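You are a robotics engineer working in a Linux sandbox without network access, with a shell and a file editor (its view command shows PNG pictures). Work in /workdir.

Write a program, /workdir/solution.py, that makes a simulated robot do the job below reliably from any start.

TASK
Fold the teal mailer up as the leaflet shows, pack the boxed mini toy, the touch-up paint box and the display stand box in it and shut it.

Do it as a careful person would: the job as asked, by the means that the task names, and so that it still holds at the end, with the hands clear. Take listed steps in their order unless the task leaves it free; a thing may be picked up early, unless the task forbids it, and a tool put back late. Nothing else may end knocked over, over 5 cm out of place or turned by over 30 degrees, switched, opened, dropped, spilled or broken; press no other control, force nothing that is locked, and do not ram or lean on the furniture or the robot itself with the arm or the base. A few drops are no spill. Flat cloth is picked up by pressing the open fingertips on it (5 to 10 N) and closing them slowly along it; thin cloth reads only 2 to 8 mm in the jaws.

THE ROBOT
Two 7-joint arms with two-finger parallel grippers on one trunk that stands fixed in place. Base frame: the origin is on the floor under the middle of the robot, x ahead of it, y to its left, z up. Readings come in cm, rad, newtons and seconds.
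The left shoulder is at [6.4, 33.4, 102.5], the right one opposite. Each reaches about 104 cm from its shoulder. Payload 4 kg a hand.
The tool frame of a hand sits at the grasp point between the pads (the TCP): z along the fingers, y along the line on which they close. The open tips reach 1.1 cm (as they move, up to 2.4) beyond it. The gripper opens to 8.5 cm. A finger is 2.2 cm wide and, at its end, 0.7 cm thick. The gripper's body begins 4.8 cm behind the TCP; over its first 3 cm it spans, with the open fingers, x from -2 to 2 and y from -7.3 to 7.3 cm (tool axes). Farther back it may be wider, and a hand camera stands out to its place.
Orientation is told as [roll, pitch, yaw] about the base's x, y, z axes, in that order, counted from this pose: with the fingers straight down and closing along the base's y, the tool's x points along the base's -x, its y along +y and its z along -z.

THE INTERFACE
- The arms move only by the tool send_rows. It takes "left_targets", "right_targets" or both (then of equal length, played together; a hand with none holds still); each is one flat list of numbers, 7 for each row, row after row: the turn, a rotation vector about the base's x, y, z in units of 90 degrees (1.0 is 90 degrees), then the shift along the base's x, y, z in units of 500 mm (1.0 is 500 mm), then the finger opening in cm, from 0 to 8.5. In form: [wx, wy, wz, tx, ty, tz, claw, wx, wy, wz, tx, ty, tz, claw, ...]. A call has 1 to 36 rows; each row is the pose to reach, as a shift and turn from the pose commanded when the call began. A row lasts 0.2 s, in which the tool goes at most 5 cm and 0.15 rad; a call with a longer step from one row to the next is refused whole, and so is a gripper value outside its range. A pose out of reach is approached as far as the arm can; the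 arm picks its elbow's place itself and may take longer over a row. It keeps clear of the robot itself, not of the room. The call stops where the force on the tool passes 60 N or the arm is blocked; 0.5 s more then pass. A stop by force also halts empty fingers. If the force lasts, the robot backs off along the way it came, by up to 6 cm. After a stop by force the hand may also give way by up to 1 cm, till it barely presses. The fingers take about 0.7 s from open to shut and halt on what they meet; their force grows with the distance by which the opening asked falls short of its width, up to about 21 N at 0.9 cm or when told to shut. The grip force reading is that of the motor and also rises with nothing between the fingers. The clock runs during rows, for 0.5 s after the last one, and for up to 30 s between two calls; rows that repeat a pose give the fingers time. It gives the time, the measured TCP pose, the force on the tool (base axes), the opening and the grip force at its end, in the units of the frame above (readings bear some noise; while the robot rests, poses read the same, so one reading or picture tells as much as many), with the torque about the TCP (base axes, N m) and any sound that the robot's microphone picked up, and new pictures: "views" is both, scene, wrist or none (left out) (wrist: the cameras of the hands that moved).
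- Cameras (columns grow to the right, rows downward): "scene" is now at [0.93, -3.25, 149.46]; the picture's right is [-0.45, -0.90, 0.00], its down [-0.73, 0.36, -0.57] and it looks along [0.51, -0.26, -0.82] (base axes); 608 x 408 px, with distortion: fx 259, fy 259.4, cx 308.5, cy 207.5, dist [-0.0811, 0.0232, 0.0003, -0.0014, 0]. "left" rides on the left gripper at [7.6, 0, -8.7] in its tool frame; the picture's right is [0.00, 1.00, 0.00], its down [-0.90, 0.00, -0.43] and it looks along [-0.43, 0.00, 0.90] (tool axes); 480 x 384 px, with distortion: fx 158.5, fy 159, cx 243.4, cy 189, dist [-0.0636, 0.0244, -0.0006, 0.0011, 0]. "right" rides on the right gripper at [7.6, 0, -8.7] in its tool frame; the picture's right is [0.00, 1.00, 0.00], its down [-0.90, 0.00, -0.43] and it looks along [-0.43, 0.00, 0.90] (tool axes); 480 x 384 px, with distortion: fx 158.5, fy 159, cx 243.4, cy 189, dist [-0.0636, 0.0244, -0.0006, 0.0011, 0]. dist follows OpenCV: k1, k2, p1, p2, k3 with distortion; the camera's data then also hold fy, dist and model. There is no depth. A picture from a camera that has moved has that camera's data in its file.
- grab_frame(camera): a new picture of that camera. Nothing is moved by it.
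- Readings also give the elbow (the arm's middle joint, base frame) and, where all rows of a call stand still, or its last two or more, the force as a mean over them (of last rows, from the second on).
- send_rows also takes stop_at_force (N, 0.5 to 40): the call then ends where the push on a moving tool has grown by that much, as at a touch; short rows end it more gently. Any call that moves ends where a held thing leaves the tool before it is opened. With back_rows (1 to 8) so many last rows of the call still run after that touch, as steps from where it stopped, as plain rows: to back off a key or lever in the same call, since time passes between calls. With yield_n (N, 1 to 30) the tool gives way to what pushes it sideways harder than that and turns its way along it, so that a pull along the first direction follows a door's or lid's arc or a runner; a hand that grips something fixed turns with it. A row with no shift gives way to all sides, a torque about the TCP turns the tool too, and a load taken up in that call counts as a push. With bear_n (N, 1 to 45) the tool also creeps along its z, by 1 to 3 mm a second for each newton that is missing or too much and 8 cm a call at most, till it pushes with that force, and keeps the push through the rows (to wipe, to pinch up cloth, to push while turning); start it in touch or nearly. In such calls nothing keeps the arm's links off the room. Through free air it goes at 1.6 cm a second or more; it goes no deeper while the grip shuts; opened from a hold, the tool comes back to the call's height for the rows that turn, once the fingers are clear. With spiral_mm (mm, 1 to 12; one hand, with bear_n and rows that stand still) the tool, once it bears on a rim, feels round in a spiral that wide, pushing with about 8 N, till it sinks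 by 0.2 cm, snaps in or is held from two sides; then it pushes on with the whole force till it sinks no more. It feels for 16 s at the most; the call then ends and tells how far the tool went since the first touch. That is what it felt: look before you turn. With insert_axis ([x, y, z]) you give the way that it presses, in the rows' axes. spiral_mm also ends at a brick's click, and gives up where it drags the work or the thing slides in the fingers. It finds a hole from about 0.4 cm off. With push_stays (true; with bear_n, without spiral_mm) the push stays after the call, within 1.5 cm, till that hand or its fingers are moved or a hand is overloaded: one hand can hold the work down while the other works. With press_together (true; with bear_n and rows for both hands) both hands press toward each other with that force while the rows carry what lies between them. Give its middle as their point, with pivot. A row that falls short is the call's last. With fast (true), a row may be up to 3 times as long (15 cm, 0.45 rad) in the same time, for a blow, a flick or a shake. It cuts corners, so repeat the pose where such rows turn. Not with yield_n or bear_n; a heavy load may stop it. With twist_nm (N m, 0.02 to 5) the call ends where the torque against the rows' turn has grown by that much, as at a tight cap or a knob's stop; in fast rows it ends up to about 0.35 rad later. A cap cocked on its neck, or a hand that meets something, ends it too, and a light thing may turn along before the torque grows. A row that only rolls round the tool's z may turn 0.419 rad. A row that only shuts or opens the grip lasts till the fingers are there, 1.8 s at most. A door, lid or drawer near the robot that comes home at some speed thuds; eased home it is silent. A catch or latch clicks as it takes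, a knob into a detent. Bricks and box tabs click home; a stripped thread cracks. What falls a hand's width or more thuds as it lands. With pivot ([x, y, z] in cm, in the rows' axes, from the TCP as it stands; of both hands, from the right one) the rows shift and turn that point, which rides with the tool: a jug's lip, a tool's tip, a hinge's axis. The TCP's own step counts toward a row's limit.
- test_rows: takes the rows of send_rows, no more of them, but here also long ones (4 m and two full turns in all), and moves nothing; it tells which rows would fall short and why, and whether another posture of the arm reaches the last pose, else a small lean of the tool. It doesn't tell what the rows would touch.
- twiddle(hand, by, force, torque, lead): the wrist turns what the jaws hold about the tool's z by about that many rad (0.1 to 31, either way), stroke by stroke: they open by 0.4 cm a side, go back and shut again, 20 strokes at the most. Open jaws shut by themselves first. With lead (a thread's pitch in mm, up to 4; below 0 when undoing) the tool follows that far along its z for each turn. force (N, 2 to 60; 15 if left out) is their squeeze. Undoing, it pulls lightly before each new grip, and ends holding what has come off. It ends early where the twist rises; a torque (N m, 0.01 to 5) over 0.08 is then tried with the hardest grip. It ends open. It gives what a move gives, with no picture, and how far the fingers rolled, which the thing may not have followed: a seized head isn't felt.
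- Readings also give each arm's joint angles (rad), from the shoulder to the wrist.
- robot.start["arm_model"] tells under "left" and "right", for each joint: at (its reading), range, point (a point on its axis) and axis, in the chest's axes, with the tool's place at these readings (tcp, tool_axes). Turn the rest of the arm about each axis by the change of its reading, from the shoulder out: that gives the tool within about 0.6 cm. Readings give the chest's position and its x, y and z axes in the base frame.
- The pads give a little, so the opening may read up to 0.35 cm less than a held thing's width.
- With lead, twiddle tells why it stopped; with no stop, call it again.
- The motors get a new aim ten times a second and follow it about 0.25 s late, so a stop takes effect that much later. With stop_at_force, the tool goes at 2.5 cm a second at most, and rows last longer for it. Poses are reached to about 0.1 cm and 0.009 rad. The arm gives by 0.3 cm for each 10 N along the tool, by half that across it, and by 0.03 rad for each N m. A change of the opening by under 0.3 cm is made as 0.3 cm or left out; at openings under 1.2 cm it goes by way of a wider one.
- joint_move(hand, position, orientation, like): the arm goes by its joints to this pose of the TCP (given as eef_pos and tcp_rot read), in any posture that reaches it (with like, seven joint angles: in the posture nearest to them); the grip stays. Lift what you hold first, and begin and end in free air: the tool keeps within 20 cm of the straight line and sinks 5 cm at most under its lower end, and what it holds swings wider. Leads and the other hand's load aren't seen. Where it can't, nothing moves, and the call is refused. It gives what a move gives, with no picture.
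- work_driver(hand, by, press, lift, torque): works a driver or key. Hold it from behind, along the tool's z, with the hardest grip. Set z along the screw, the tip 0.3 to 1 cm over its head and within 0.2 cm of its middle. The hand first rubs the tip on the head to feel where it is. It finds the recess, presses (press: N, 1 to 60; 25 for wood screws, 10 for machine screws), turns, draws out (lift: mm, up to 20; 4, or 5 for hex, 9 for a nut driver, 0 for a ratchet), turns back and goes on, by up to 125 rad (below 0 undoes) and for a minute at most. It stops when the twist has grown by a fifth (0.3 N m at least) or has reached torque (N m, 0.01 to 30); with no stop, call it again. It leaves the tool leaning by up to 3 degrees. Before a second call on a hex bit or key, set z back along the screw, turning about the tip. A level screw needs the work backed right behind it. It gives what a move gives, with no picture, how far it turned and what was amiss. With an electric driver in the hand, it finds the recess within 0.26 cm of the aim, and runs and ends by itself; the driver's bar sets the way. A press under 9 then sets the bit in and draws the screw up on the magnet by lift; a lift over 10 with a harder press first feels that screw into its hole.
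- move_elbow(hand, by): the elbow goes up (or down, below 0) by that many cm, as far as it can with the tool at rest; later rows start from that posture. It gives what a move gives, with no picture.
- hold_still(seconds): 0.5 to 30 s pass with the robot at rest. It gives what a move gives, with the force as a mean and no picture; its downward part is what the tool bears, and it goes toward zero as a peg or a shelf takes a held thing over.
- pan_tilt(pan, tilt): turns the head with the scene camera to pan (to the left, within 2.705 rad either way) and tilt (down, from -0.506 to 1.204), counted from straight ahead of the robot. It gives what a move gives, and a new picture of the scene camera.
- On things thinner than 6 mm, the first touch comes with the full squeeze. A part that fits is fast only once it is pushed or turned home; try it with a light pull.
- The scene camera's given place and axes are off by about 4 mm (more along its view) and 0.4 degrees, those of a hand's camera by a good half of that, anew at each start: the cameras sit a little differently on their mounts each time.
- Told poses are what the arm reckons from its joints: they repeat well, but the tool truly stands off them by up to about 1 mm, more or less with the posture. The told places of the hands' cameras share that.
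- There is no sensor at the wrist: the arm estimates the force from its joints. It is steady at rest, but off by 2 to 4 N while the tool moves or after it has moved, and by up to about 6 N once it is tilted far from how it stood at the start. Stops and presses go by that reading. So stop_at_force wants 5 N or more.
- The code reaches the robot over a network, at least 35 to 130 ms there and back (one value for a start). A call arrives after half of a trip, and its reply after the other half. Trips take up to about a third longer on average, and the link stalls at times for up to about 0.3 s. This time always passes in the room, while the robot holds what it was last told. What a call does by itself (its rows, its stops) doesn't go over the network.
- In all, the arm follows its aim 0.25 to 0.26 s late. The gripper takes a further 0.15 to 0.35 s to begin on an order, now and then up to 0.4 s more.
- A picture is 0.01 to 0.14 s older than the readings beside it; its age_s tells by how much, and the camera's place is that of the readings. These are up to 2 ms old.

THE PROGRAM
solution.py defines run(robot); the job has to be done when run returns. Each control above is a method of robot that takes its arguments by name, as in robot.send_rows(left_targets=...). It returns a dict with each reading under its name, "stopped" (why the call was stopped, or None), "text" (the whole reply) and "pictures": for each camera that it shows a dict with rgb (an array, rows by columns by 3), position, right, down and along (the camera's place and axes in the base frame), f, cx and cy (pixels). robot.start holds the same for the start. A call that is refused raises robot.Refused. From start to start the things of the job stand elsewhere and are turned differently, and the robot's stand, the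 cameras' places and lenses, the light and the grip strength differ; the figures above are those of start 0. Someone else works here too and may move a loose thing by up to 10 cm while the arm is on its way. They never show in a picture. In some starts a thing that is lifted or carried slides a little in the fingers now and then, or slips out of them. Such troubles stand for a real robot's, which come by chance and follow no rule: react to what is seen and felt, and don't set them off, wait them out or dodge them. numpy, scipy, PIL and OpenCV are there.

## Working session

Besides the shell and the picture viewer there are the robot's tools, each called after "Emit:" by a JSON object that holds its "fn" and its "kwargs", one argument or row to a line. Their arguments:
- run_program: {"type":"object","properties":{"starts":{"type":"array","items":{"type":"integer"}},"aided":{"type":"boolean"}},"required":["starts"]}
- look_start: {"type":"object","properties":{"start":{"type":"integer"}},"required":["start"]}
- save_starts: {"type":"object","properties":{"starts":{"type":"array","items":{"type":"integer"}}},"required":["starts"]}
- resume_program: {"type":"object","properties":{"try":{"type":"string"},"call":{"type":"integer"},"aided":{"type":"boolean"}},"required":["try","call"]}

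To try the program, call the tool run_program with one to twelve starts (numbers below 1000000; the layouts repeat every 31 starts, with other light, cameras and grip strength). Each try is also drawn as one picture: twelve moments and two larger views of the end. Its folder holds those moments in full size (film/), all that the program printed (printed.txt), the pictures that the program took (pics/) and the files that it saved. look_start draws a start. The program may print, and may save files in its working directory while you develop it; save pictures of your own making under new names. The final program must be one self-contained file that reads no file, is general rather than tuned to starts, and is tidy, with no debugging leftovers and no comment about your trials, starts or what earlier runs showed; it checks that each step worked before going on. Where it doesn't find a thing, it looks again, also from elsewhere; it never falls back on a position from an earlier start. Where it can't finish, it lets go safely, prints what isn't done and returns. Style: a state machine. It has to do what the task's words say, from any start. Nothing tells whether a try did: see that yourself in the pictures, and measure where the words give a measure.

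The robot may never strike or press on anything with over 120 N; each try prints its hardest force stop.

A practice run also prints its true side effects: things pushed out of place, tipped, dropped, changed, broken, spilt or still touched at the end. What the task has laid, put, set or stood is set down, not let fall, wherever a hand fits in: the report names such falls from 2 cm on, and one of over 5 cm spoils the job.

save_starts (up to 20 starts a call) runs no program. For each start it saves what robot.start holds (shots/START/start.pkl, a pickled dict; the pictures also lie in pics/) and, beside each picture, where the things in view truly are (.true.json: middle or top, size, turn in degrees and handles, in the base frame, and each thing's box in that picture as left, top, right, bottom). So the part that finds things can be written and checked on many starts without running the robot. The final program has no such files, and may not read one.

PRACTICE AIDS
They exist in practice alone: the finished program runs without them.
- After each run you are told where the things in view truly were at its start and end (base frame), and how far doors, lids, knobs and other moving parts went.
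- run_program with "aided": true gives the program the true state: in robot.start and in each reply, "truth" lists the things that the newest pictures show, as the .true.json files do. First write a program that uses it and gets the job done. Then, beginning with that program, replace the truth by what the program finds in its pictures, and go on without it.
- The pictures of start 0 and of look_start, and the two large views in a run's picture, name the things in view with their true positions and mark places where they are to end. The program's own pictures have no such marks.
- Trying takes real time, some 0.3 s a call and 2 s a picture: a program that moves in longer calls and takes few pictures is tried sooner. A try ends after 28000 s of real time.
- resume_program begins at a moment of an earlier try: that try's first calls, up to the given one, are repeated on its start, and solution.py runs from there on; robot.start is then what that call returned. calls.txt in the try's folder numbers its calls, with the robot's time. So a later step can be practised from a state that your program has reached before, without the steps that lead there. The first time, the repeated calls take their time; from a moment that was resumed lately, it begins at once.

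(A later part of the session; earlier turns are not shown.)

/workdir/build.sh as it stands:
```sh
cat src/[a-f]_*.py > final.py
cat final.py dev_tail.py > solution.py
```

```bash
cd /workdir && sh build.sh && cp final.py solution.py && wc -l src/*.py final.py && ls
```

```text
   349 src/a_geom.py
   405 src/b_vision.py
   297 src/c_moves.py
   232 src/d_plan.py
   209 src/e_hands.py
   722 src/f_job.py
  2214 final.py
  4428 total
armdata.py
build.sh
ck.py
clr.py
des.py
dev.py
dev_tail.py
ed.py
exp.py
final.py
geo.py
jt.py
lay.py
lg.py
lib0.py
lib1.py
mall.sh
mk.sh
mock.py
mock2.py
mockjob.py
mv.py
ops.py
ops_v1.py
pc.py
pics
pn.py
res.py
runs
rv.py
sh.py
shots
smoke.py
solution.py
src
start0
t.py
t1.py
t2.py
t3.py
t4.py
t5.py
t6.py
t6b.py
t7.py
t8.py
t9.py
tmp
v.png
vt.py
vt2.py
vt3.py
vt4.py
vt5.py
x1.py
x2.py
x3.py
x_grip.py
```

```bash
cd /workdir && cat src/a_geom.py src/b_vision.py
```

```text
"""Fold the teal mailer as its leaflet shows, pack the three small boxes in it and shut it.

Lengths are in cm and angles in degrees. The mailer's frame has its origin on the table under the
middle of the base, x to the right and y toward the lid. A side is +1 (right) or -1 (left) and
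names both a side of the mailer and the hand that works there.
"""
import re
from collections import Counter, namedtuple
from contextlib import suppress
from functools import partial
from itertools import product

import cv2
import numpy as np
from scipy.optimize import least_squares, minimize
from scipy.spatial.transform import Rotation

TABLE_Z = 74.0
SIDES = (1, -1)
HAND = {1: 'right', -1: 'left'}
CAMERAS = ('scene', 'right', 'left')
ITEMS = {'boxed mini toy': (4.2, 7.5, 2.6),
         'touch-up paint box': (3.6, 7.0, 1.8),
         'display stand box': (3.6, 5.0, 1.6)}


class Trouble(Exception):
    """A step did not go as it should."""


# ---------------------------------------------------------------- geometry

def vec(*values):
    return np.array(values if len(values) > 1 else values[0], float)


def cos(angle):
    return np.cos(np.radians(angle))


def sin(angle):
    return np.sin(np.radians(angle))


def wrap(angle):
    return (angle + 180) % 360 - 180


def bearing(v):
    return np.degrees(np.arctan2(v[1], v[0]))


def length(v):
    return np.linalg.norm(v, axis=-1)


def turn(axis, angle):
    """Rotation matrix about a unit axis."""
    x, y, z = axis
    k = np.array([[0, -z, y], [z, 0, -x], [-y, x, 0]])
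    return np.eye(3) + sin(angle) * k + (1 - cos(angle)) * k @ k


def rx(angle):
    return turn((1, 0, 0), angle)


def ry(angle):
    return turn((0, 1, 0), angle)


def rz(angle):
    return turn((0, 0, 1), angle)


def rotvec(matrix):
    return Rotation.from_matrix(matrix).as_rotvec()


def box_corners(low, high):
    return vec(list(product(*zip(low, high))))


def box_distance(points, low, high):
    """Signed distance of points from an axis-parallel box."""
    gap = np.maximum(np.subtract(low, points), np.subtract(points, high))
    return length(np.maximum(gap, 0)) + np.minimum(gap.max(axis=-1), 0)


# A hand's pose: the point between its fingertips, its axes and its opening.
Pose = namedtuple('Pose', 'p R w')


class Frame:
    """A place and heading on the table top."""

    def __init__(self, x, y, yaw):
        self.x, self.y, self.yaw = x, y, yaw
        self.origin = vec(x, y, TABLE_Z)
        self.R = rz(yaw)

    def to_base(self, points):
        return np.asarray(points, float) @ self.R.T + self.origin

    def from_base(self, points):
        return (np.asarray(points, float) - self.origin) @ self.R

    def place(self, pose):
        return Pose(self.to_base(pose.p), self.R @ pose.R, pose.w)

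    def local(self, pose):
        return Pose(self.from_base(pose.p), self.R.T @ pose.R, pose.w)

    def moved(self, dx, dy, dyaw=0):
        return Frame(*self.to_base((dx, dy, 0))[:2], self.yaw + dyaw)

    def toward(self, other, share):
        x, y, _ = self.origin + share * (other.origin - self.origin)
        return Frame(x, y, self.yaw + share * wrap(other.yaw - self.yaw))

    def apart(self, other, radius=10):
        """How far a point at this radius goes from one frame to the other, at most."""
        return length(self.origin - other.origin) + radius * np.radians(abs(wrap(self.yaw - other.yaw)))


# ---------------------------------------------------------------- the mailer

def rectangle(x0, x1, y0, y1):
    return [(x0, y0), (x1, y0), (x1, y1), (x0, y1)]


def cut_blank():
    """For each panel: its parent, a point of its crease, the way it points from there, its outline."""
    flap = [(7.7, 24.3), (7.7, 28.5), (7.2, 29.5), (6.2, 29.9)]
    wing = [(8.2, 12.5), (9.9, 13.1), (11.5, 14.4), (12.8, 16.1), (13.6, 17.9), (13.6, 21.6), (8.2, 23.5)]
    ear = [(9, 6.45), (14.7, 6.45), (14.7, 10.75), (12, 12.25), (9, 12.25)]
    panels = {'base': (None, None, None, rectangle(-9.3, 9.3, -6.15, 6.15)),
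              'front': ('base', (0, -6.15), (0, -1), rectangle(-9, 9, -12.4, -6.15)),
              'back': ('base', (0, 6.15), (0, 1), rectangle(-9, 9, 6.15, 12.4)),
              'lid': ('back', (0, 12.4), (0, 1), rectangle(-8.2, 8.2, 12.4, 24.3)),
              'flap': ('lid', (0, 24.3), (0, 1), flap + [(-x, y) for x, y in flap[::-1]])}
    for s in SIDES:
        for name, parent, x, outline in (
                ('front ear', 'front', 9, [(x, -y) for x, y in ear]),
                ('back ear', 'back', 9, ear),
                ('outer', 'base', 9.3, rectangle(9.3, 15.65, -6.15, 6.15)),
                ('top', ('outer', s), 15.65, rectangle(15.65, 16.3, -5.9, 5.9)),
                ('inner', ('top', s), 16.3, [(16.3, -5.8), (22.52, -5.6), (22.52, 5.6), (16.3, 5.8)]),
                ('wing', 'lid', 8.2, wing)):
            panels[name, s] = (parent, (s * x, 0), (s, 0), vec(outline) * (s, 1))
    return {name: (*panel[:3], np.c_[panel[3], np.full(len(panel[3]), HALF_CARD)])
            for name, panel in panels.items()}


HALF_CARD = 0.125
PANELS = cut_blank()


def fold(angles):
    """The outlines of all panels, in the mailer's frame, with the creases at these angles.
    With 'rocked', the blank lies on its back wall and lid, and its base stands off the table."""
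    rock, back = rx(-angles.get('back', 0) * angles.get('rocked', 0)), vec(0, 6.15, HALF_CARD)
    placed, outlines = {None: (rock, back - rock @ back)}, {}
    for name, (parent, hinge, way, outline) in PANELS.items():
        R, t = placed[parent]
        if angles.get(name):
            point, bend = vec(*hinge, HALF_CARD), turn((way[1], -way[0], 0), angles[name])
            R, t = R @ bend, t + R @ (point - bend @ point)
        placed[name] = R, t
        outlines[name] = outline @ R.T + t
    return outlines


def cover(outline, step=1.0):
    """Points all over a convex outline."""
    middle, points = outline.mean(axis=0), []
    rings = int(length(outline - middle).max() / step / 1.5) + 1
    for ring in np.arange(1, rings + 1) / rings:
        corners = middle + ring * (outline - middle)
        for a, b in zip(corners, np.roll(corners, -1, axis=0)):
            points.append(np.linspace(a, b, int(length(b - a) / step) + 1, endpoint=False))
    return np.vstack(points + [middle])


def item_corners(size):
    return box_corners((-size[0] / 2, -size[1] / 2, 0), (size[0] / 2, size[1] / 2, size[2]))


def footprint(size):
    """Points all over an item's bottom."""
    return cover(item_corners(size)[[0, 2, 6, 4]], 3)


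# ---------------------------------------------------------------- the robot's body

READING_AXES = np.diag([-1.0, 1.0, -1.0])
FINGERS_DOWN = np.diag([1.0, -1.0, -1.0])
WRIST_BEHIND_TCP = 31.0
REACH = (25.5, 72.5)
EASY_POSTURE = vec(-0.5, 0.6, -0.7, 1.8, -0.3, 0.9, 1.0)


def tip_length(width):
    """How far the fingertips stand out beyond the TCP."""
    return np.sqrt(5.715 ** 2 - (min(width, 8.5) / 2 - 0.51) ** 2) - 3.215


def tool_axes(roll_pitch_yaw):
    return Rotation.from_euler('xyz', roll_pitch_yaw).as_matrix() @ READING_AXES


def aim(camera, toward=0, lean=0, side=1):
    """Fingers down with the camera on that bearing, then the wrist leant over toward a bearing.
    For side -1 it is the mirror image."""
    if side < 0:
        camera, toward = 180 - camera, 180 - toward
    return turn((-sin(toward), cos(toward), 0), lean) @ rz(camera) @ FINGERS_DOWN


def unaim(R):
    """The camera's bearing and the lean, as a level vector, of a hand's axes."""
    toward, lean = bearing(-R[:, 2]), np.degrees(np.arccos(np.clip(-R[2, 2], -1, 1)))
    return bearing(turn((-sin(toward), cos(toward), 0), -lean) @ R[:, 0]), lean * vec(cos(toward), sin(toward))


def wrist_of(pose):
    return pose.p - pose.R[:, 2] * (WRIST_BEHIND_TCP + tip_length(pose.w))


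def hand_boxes(width):
    """Boxes around the parts of a hand, in tool axes from the fingertips: (lows, highs)."""
    half, parts = width / 2, []
    for x, y0, y1, u0, u1 in ((1.1, half, half + 0.7, 0, 0.7), (1.1, half, half + 1.3, 0.7, 4),
                              (2, half, min(7.3, half + 3.3), 4, 5.6),
                              (2, 0.6 * half, np.clip(half + 3.3, 4.9, 7.3), 5.6, 7.2)):
        parts += [(-x, x, y0, y1, u0, u1), (-x, x, -y1, -y0, u0, u1)]
    knuckle = 6.3 + min(1, half / 3)
    parts += [(-2, 2, -knuckle, knuckle, 7.2, 11), (-3.75, 3.75, -4.2, 4.2, 9, 15), (-6, -3, -2.5, 2.5, 10, 15),
              (3, 9.5, -2.3, 2.3, 10, 14), (0, 8, -4.5, 4.5, 15, 19.5), (-4.5, 4.5, -4.5, 4.5, 15, 35)]
    x0, x1, y0, y1, u0, u1 = vec(parts).T
    return np.c_[x0, y0, -u1], np.c_[x1, y1, -u0]


BOX_GRID = vec(list(product((0, 0.5, 1), (0, 0.5, 1), (0, 0.25, 0.5, 0.75, 1))))


def hand_points(pose):
    """Points on each box of a hand: boxes by points by 3."""
    low, high = hand_boxes(pose.w)
    return (low[:, None] + BOX_GRID * (high - low)[:, None]) @ pose.R.T + pose.p


def hand_gap(pose, points):
    local = (points - pose.p) @ pose.R
    local = local[length(local + (0, 0, 15)) < 28]
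    return box_distance(local[:, None], *hand_boxes(pose.w)).min() if len(local) else 20.0


def load_gap(pose, points):
    """How far points are from an item in the fingers, however it is turned."""
    offset = points - pose.p
    return np.maximum(length(offset[:, :2]) - 4.3, np.abs(offset[:, 2]) - 1.5).min()


class Arm:
    """Kinematics of one arm, in the base frame."""

    def __init__(self, start, hand):
        model, chest = start['arm_model'][hand], vec(start['chest position'])
        self.zero = vec(model['at'])
        self.low, self.high = vec(model['range']).T
        self.points = vec(model['point']) + chest
        self.axes = vec(model['axis']) / length(vec(model['axis']))[:, None]
        self.tcp = vec(model['tcp']) + chest
        self.R = tool_axes(start[hand + '_tcp_rot'])
        self.shoulder = self.points[1]

    def forward(self, joints):
        """The TCP, the tool's axes, and each joint's place and axis."""
        R, t, places, axes = np.eye(3), np.zeros(3), [], []
        for point, axis, angle in zip(self.points, self.axes, np.degrees(joints - self.zero)):
            places.append(R @ point + t)
            axes.append(R @ axis)
            step = turn(axis, angle)
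            R, t = R @ step, t + R @ (point - step @ point)
        return R @ self.tcp + t, R @ self.R, vec(places), vec(axes)

    def inverse(self, pose, joints, like=EASY_POSTURE):
        """Joint angles for a pose, going on from the given ones, and the error that is left."""
        goal, joints = pose.p - pose.R[:, 2] * tip_length(pose.w), vec(joints)
        for attempt in range(25):
            tcp, R, places, axes = self.forward(joints)
            error = np.r_[(goal - tcp) / 30, rotvec(pose.R @ R.T)]
            if attempt and np.abs(error).max() < 2e-3:
                break
            jacobian = np.vstack([np.cross(axes, tcp - places).T / 30, axes.T])
            ease = 0.1 * (like - joints) * (0, 0, 1, 0, 0.5, 0, 0.2) * (attempt < 3)
            damped = jacobian @ jacobian.T + 2e-3 * np.eye(6)
            step = ease + jacobian.T @ np.linalg.solve(damped, error - jacobian @ ease)
            joints += step / max(1, np.abs(step).max() / 0.4)
            joints[1::2] = np.clip(joints[1::2], self.low[1::2], self.high[1::2])
        return joints, np.abs(error).max()

    def strain(self, poses, joints=None):
        """How far the wrist's rolling joints come into the last part of their range, on the way through poses."""
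        if joints is None:
            joints = self.inverse(poses[0], self.inverse(poses[0], EASY_POSTURE)[0])[0]
            joints = np.radians(wrap(np.degrees(joints)))
        strains = []
        for pose in poses:
            joints = self.inverse(pose, joints)[0]
            strains.append(max(0, abs(joints[6]) - 2.7, abs(joints[4]) - 2.7))
        return strains

    def best_posture(self, poses, table):
        """Joint angles for the first pose from which the arm can follow all poses with the most to spare."""
        options = []
        for swivel in (0, -0.4, -0.8, -1.2):
            track = [EASY_POSTURE]
            for pose in poses[:1] * 8 + poses:
                track.append(self.inverse(pose, track[-1], np.r_[0, 0, swivel, track[-1][3:]])[0])
            elbow_room = min(table.gap(self.forward(joints)[2][3]) for joints in track[9:]) - 12
            for flip in (0, 1):
                path = vec(track[9:]) * (1, 1, 1, 1, 1, 1 - 2 * flip, 1) + flip * np.pi * vec(0, 0, 0, 0, 1, 0, 1)
                path -= 2 * np.pi * np.round((path.max(axis=0) + path.min(axis=0)) / (4 * np.pi))
                spare = np.delete(self.high - np.abs(path), 3, axis=1).min()
                options.append((min(spare, np.abs(path[:, 5]).min() + 0.3, elbow_room / 10) + 0.1 * swivel, path[0]))
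        return max(options, key=lambda option: option[0])[1]

    def links(self, joints, count=10):
        """Points along the upper arm and the forearm."""
        places = self.forward(vec(joints))[2]
        return np.vstack([np.linspace(places[1], places[3], count), np.linspace(places[3], places[5], count)])

    def forearm_gap(self, pose, points):
        """About how far points are from the forearm, with the elbow up."""
        wrist = wrist_of(pose)
        span, (upper, lower) = length(wrist - self.shoulder), length(np.diff(self.points[1::2], axis=0))
        along = (wrist - self.shoulder) / span
        up = vec(0, 0, 1) - along * along[2]
        foot = (span ** 2 + upper ** 2 - lower ** 2) / (2 * span)
        elbow = self.shoulder + foot * along + 0.8 * np.sqrt(max(0, upper ** 2 - foot ** 2)) * up / length(up)
        share = np.clip((points - wrist) @ (elbow - wrist) / length(elbow - wrist) ** 2, 0, 1)
        return length(points - wrist - share[:, None] * (elbow - wrist)).min() - 6

    def margin(self, wrists):
        """How far these places of the wrist lie inside the arm's reach."""
        distance = length(wrists - self.shoulder)
        return np.minimum(distance - REACH[0], REACH[1] - distance)


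# ---------------------------------------------------------------- seeing

def swell(mask, radius):
    return cv2.dilate(mask.astype(np.uint8), np.ones((2 * radius + 1,) * 2, np.uint8)) > 0


def blobs(mask):
    """The connected parts of a mask, largest first."""
    _, labels, stats, _ = cv2.connectedComponentsWithStats(mask.astype(np.uint8))
    return [labels == i + 1 for i in np.argsort(-stats[1:, cv2.CC_STAT_AREA])[:12]]


def shrink(mask, radius):
    return ~swell(~mask, radius)


def enclosed(mask):
    """A mask with its narrow gaps closed and its holes filled."""
    closed = shrink(swell(mask, 2), 2).astype(np.uint8)
    rims = cv2.findContours(closed, cv2.RETR_EXTERNAL, cv2.CHAIN_APPROX_SIMPLE)[0]
    return cv2.drawContours(closed, rims, -1, 1, cv2.FILLED) > 0


class View:
    """A picture freed of distortion, with its camera and the part of it that the robot may hide."""

    def __init__(self, picture, robot_boxes, camera='scene', mount=np.zeros(6)):
< truncated lines 379-488 >
...st + steps * minimize(lambda x: -score(best + steps * x), simplex[0], method='Nelder-Mead',
                                       options=dict(initial_simplex=simplex, xatol=0.03, fatol=0.5,
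                                                    maxfev=70 * len(best))).x
    return best


def mailer_outlines(frame, angles):
    return [frame.to_base(outline) for outline in fold(angles).values()]


def mailer_matches(views, frame, angles, leaflet, room, zoom):
    points = np.vstack(list(fold(angles).values()))
    around = frame.to_base(box_corners(points.min(axis=0) - (room, room, 0), points.max(axis=0) + room))
    box = all(angles.get(('inner', s)) for s in SIDES)
    return [Match(view, view.mailer_weights(leaflet, box), around, zoom) for view in views]


def agreement(matches, frame, angles):
    """How well the mailer agrees with the first view that has it in sight; None if the robot hides it from all."""
    verdicts = [match.agreement(mailer_outlines(frame, angles)) for match in matches]
    return next((fit for fit, in_sight in verdicts if in_sight > 0.3), None)


def fit_mailer(matches, frame, angles, creases=(), fixed=False):
    """Refines the mailer's place, unless it is fixed, and the angles of the named creases."""
    def state(values):
        place = frame if fixed else Frame(*values[len(creases):])
        return place, {**angles, **dict(zip(creases, values))}

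    def score(values):
        outlines = mailer_outlines(*state(values))
        return sum(m.score(outlines) for m in matches) - 0.5 * np.sum(((values - start) / steps) ** 2)

    start = vec([angles.get(c, 0) for c in creases] + [frame.x, frame.y, frame.yaw] * (not fixed))
    steps = vec([6] * len(creases) + [0.8, 0.8, 3] * (not fixed))
    return state(climb(score, start, steps))


def ear_angles(views, frame, angles):
    """An ear over its strip leaves the mailer's outline as it is, but standing card is darker than lying card."""
    def standing(change):
        return [frame.to_base(outline) for outline in fold({**angles, **change}).values() if outline[:, 2].max() > 3]
    matches, flat = [], [frame.to_base(fold(angles)['inner', s]) for s in SIDES]
    for view in views:
        teal = view.teal()
        lying = view.value[view.region(flat) & teal]
        if len(lying) > 50:
            weights = np.clip((0.72 - view.value / np.median(lying)) / 0.15, -1, 1)
            weights = np.where(teal, weights, np.where(view.hidden, 0, -1)).astype(np.float32)
            matches.append(Match(view, weights, np.vstack(standing({}) + flat), 1))
    return {ear: max(range(100, -31, -10), key=lambda angle: sum(m.score(standing({ear: angle})) for m in matches))
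            for ear in product(('front ear', 'back ear'), SIDES)}


def search_mailer(view, frames, angles, leaflet):
    """The best of many places for the mailer, refined."""
    matches = mailer_matches([view], frames[0], angles, leaflet, 35, 1)
    shape = list(fold(angles).values())
    ranked = sorted(frames, key=lambda f: -matches[0].score([f.to_base(o) for o in shape]))
    fits = [fit_mailer(matches, frame, angles)[0] for frame in ranked[:3]]
    return max(fits, key=lambda f: matches[0].score(mailer_outlines(f, angles)))


def find_blank(view):
    """The flat blank's place, wherever it is in the view, or None."""
    parts = blobs(view.teal())
    if not parts or parts[0].sum() < 1500:
        return None
    x, y, _ = view.lift(parts[0]).mean(axis=0)
    frames = [Frame(x + dx, y + dy, yaw).moved(0, -4.5)
              for yaw in range(-180, 180, 10) for dx, dy in product((0, -4, 4), repeat=2)]
    frame = search_mailer(view, frames, {}, None)
    match = Match(view, np.minimum(view.mailer_weights(), 1.0 * swell(parts[0], 2)).astype(np.float32),
                  np.vstack(mailer_outlines(frame, {})), 1)
    fit, in_sight = match.agreement(mailer_outlines(frame, {}))
    return frame if fit > 0.8 and in_sight > 0.4 else None


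def blank_rim():
    """Points along the outer edge of the flat blank, and the outward direction at each."""
    outlines, rim = [outline[:, :2].astype(np.float32) for outline in fold({}).values()], []
    for outline in outlines:
        for a, b in zip(outline, np.roll(outline, -1, axis=0)):
            outward = vec(b[1] - a[1], a[0] - b[0]) / length(b - a)
            outward *= np.sign(outward @ (a - outline.mean(axis=0)))
            rim += [((*point, 0), (*outward, 0)) for point in np.linspace(a, b, int(length(b - a) / 0.7) + 2)[1:-1]
                    if max(cv2.pointPolygonTest(o, (point + outward).tolist(), True) for o in outlines) < -0.8]
    return vec(rim).transpose(1, 0, 2)


def trace_rim(view, frame, points, outward):
    """The rim's points that a view shows, the pixels where it shows them and the outward direction there."""
    facing = ((frame.from_base(view.position) - points) * outward).sum(axis=1) > 0
    points = points + np.outer(~facing, (0, 0, 2 * HALF_CARD))
    pixels, beyond, along = (view.project(frame.to_base(points + 0.2 * way)) for way in (0, outward, outward @ rz(90)))
    across = (along - pixels)[:, ::-1] * (1, -1) / length(along - pixels)[:, None]
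    across *= np.sign((across * (beyond - pixels)).sum(axis=1))[:, None]
    line = (pixels[:, None] + np.linspace(-4, 4, 17)[:, None] * across[:, None]).astype(np.float32)
    layers = view.rgb[..., 1] - view.rgb[..., 0], view.teal(), view.hidden | (view.value == 0)
    shade, teal, hidden = (cv2.remap(layer.astype(np.float32), line, None, cv2.INTER_LINEAR, borderValue=1)
                           for layer in layers)
    good = (teal[:, :2].min(axis=1) == 1) & (teal[:, -2:].max(axis=1) == 0) & (hidden.max(axis=1) == 0)
    inner, outer = shade[good, :2].mean(axis=1, keepdims=True), shade[good, -2:].mean(axis=1, keepdims=True)
    offset = np.clip((shade[good] - outer) / (inner - outer), 0, 1).sum(axis=1, keepdims=True) / 2 - 4.25
    return points[good], pixels[good] + offset * across[good], across[good]


def tune_cameras(views, frame):
    """How each camera really sits on its mount, and where the flat blank is, from all views of it together."""
    rim, doubt = blank_rim(), np.outer((1, 0.6, 0.6), (0.4, 0.4, 0.7, 0.4, 0.4, 0.4))

    def settle(values):
        mounts = dict(zip(CAMERAS, values[4:].reshape(3, 6) * doubt))
        for view in views:
            view.remount(mounts[view.camera])
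        return mounts, frame.moved(*values[:3])

    def errors(values):
        place = settle(values)[1]
        return np.concatenate([values[3:]] + [
            np.tanh(((view.project(place.to_base(points)) - pixels) * across).sum(axis=1) + 0.3 * values[3])
            for view, (points, pixels, across) in zip(views, traces)])
    found = np.zeros(22)
    for _ in range(4):
        traces = [trace_rim(view, settle(found)[1], *rim) for view in views]
        found = least_squares(errors, found, max_nfev=8).x
    return settle(found)


class Table:
    """The wooden table and the leaflet on it, in a frame at its front left corner."""

    THICKNESS = 2.5
    LEAFLET_WIDTH, LEAFLET_DEPTH, LEAFLET_HEIGHT, LEAFLET_LEAN = 42, 15.5, 28.5, 17

    def __init__(self, view, blank):
        near = swell(view.region(mailer_outlines(blank, {})), 4)
        wood = swell(shrink(view.wood(), 1), 1)
        parts = [part for part in blobs(wood) if (part & near).any()]
        if not parts:
            raise Trouble('the table is not in sight')
        points = view.lift(np.any(parts, axis=0))
        points = points[length(points - blank.origin) < 65]
        self.frame = Frame(0, 0, self.heading(points, blank.yaw))
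        local, eye = self.frame.from_base(points), self.frame.from_base(view.position)
        low, high = np.percentile(local, (0.1, 99.9), axis=0)
        low += np.maximum(low - eye, 0) * self.THICKNESS / eye[2]
        high -= np.maximum(eye - high, 0) * self.THICKNESS / eye[2]
        self.frame = self.frame.moved(*low[:2])
        self.width, self.depth = (high - low)[:2]
        self.find_leaflet(view)

    @staticmethod
    def heading(points, near):
        """The heading for which the most of the table's outline runs along the front and the sides."""
        hull = cv2.convexHull(points[:, :2].astype(np.float32))[:, 0]
        rim = np.vstack([np.linspace(a, b, int(length(b - a) * 2) + 1) for a, b in zip(hull, np.roll(hull, -1, 0))])

        def support(yaw):
            x, y = (rim @ rz(yaw)[:2, :2]).T
            return np.exp(-np.min([x - x.min(), x.max() - x, y - y.min(), y.max() - y], axis=0)).sum()
        return max(near + np.arange(-45, 45, 0.5), key=support)

    def find_leaflet(self, view):
        """The leaflet is a board that leans back; it shows white where the table would show wood."""
        def board(x, foot, height):
            return self.frame.to_base([(x + end * self.LEAFLET_WIDTH / 2, foot + along * sin(self.LEAFLET_LEAN),
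                                        along * cos(self.LEAFLET_LEAN)) for end in SIDES for along in (0, height)])

        def score(values):
            x, foot = values
            return match.score([board(x, foot, self.LEAFLET_HEIGHT)]) - 2 * abs(x - self.width / 2) - 2 * foot
        wood = view.wood()
        white = (view.saturation < 0.33) & (view.value > 0.8 * np.median(view.value[wood])) & ~view.hidden
        top = self.frame.to_base(box_corners((0, 0, 0), (self.width, self.depth, 0)))
        match = Match(view, ((1.0 * white - wood) * view.region([top])).astype(np.float32), top, 2)
        start = max(product(self.width / 2 + np.arange(-6, 7, 2), self.depth * np.arange(0.6, 0.9, 0.02)), key=score)
        self.leaflet_x, self.leaflet_foot = climb(score, start, (1, 1))
        self.leaflet = board(self.leaflet_x, self.leaflet_foot - 1, self.LEAFLET_HEIGHT + 2)

    def inside(self, points):
        """How far points lie inside the table's free top."""
        x, y, _ = np.moveaxis(self.frame.from_base(points), -1, 0)
        return np.min([x, self.width - x, y, self.leaflet_foot + 8 - y], axis=0)

    def gap(self, points):
        """How far points are from the leaflet and from the wall behind the table."""
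        x, y, z = np.moveaxis(self.frame.from_base(points) - (self.leaflet_x, self.leaflet_foot, 0), -1, 0)
        outside = np.stack([np.abs(x) - self.LEAFLET_WIDTH / 2, z * sin(self.LEAFLET_LEAN) - y * cos(self.LEAFLET_LEAN),
                            z - self.LEAFLET_HEIGHT], axis=-1)
        return np.minimum(box_distance(outside, -100, 0), self.LEAFLET_DEPTH - y) - 0.7


Found = namedtuple('Found', 'frame size quality in_sight close_up', defaults=[False])


def item_patches(view, name, allowed, height):
    """The parts of a view that may show an item. Print and glare cut its colour up, so patches that lie
    close are taken together, both without and with the pale spots that touch them."""
    colour, span = shrink(swell(view.item_colour(name), 1), 1), length(vec(ITEMS[name]))
    pale = (view.saturation < view.wood_colour()[1] - 0.1) & ~view.teal()
    labellings = [cv2.connectedComponents((colour | (pale & (view.value > least))).astype(np.uint8))[1]
                  for least in (0.85, 0.7, 0.4)]
    patches = [(patch, view.lift(patch, height)) for patch in blobs(colour)]
    patches = [(patch, points.mean(axis=0)) for patch, points in patches if len(points) > 15]
    patches = [(patch, middle) for patch, middle in patches if allowed(middle)]
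    for first, middle in patches:
        joined = np.any([patch for patch, other in patches if length(other - middle) < 0.55 * ITEMS[name][1]
                         and patch.sum() > 0.12 * first.sum()], axis=0)
        yield joined
        for labels in labellings:
            grown = np.isin(labels, labels[joined])
            if 1.03 < grown.sum() / joined.sum() < 15 and length(view.lift(grown, height) - middle).max() < 1.3 * span:
                joined = grown
                yield joined


def find_item(view, name, allowed, floor=0.0):
    """Where an item lies in a view, flat or on its side, among the places that pass the test 'allowed'; or None."""
    (width, depth, height), hidden, results = ITEMS[name], view.hidden | swell(view.teal(), 1), []
    for patch in item_patches(view, name, allowed, floor + height / 2):
        x, y, _ = view.lift(patch, floor + height / 2).mean(axis=0)
        solid = np.zeros(patch.shape, np.uint8)
        cv2.fillConvexPoly(solid, cv2.convexHull(cv2.findNonZero(patch.astype(np.uint8))), 1)
        weights = cv2.GaussianBlur(np.where(hidden, solid, 2.0 * solid - 1).astype(np.float32), (0, 0), 0.7)
        match = Match(view, weights, Frame(x, y, 0).to_base(box_corners((-8, -8, 0), (8, 8, 6))), 3)
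        for size, doubt in (((width, depth, height), 1), ((height, depth, width), 0.85)):
            corners = item_corners(size) + (0, 0, floor)

            def outline(values):
                blur = np.clip(values[3], -0.15, 0.35) * np.sign(corners - corners.mean(axis=0))
                return [Frame(*values[:3]).to_base(corners + blur)]

            def score(values):
                return match.score(outline(values))
            best = climb(score, max(((x, y, yaw, 0.1) for yaw in range(0, 180, 10)), key=score), (0.6, 0.6, 10, 0.15))
            fit, in_sight = match.agreement(outline(best))
            results.append(Found(Frame(*best[:3]), size, fit * doubt, in_sight))
    best = max(results, key=lambda found: found.quality * found.in_sight, default=None)
    return best if best and best.quality > 0.55 else None


def trust(found):
    return found.quality * min(1, found.in_sight / 0.88) if found else 0


def fit_top(view, found):
    """Refines an item's place, seen from close by, by the edges of its top, which shade and glare don't shift.
    The worse its colour has shown it, the wider the search."""
    corners = item_corners(found.size)[[1, 3, 7, 5]]
    edges = list(zip(corners, np.roll(corners, -1, axis=0)))
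    rim = np.vstack([np.linspace(a, b, 24)[2:-2] for a, b in edges])
    outward = np.repeat([(a + b) * (1, 1, 0) / length((a + b)[:2]) for a, b in edges], 20, axis=0)

    def contrast(shifts, yaw):
        points = [(rim + way * outward) @ rz(yaw).T + shifts[:, None] for way in (-0.13, 0.13)]
        pixels = [view.project(found.frame.to_base(p)).astype(np.float32) for p in points]
        inner, outer = (cv2.remap(view.rgb, p, None, cv2.INTER_LINEAR) for p in pixels)
        return 10 * np.sqrt(length(inner - outer)).sum(axis=1)
    reach, swing = (0.75, 12) if found.quality > 0.85 else (2.1, 54)
    grid = vec(list(product(*[np.arange(-reach, reach + 0.1, 0.15)] * 2, [0])))
    yaws = np.arange(-swing, swing + 1, 3)
    scores = vec([contrast(grid, yaw) for yaw in yaws])
    turned, shifted = np.unravel_index(scores.argmax(), scores.shape)
    best = climb(lambda values: contrast(vec([(*values[:2], 0)]), values[2])[0],
                 (*grid[shifted, :2], yaws[turned]), (0.1, 0.1, 1.5))
    return found._replace(frame=found.frame.moved(*best))
```

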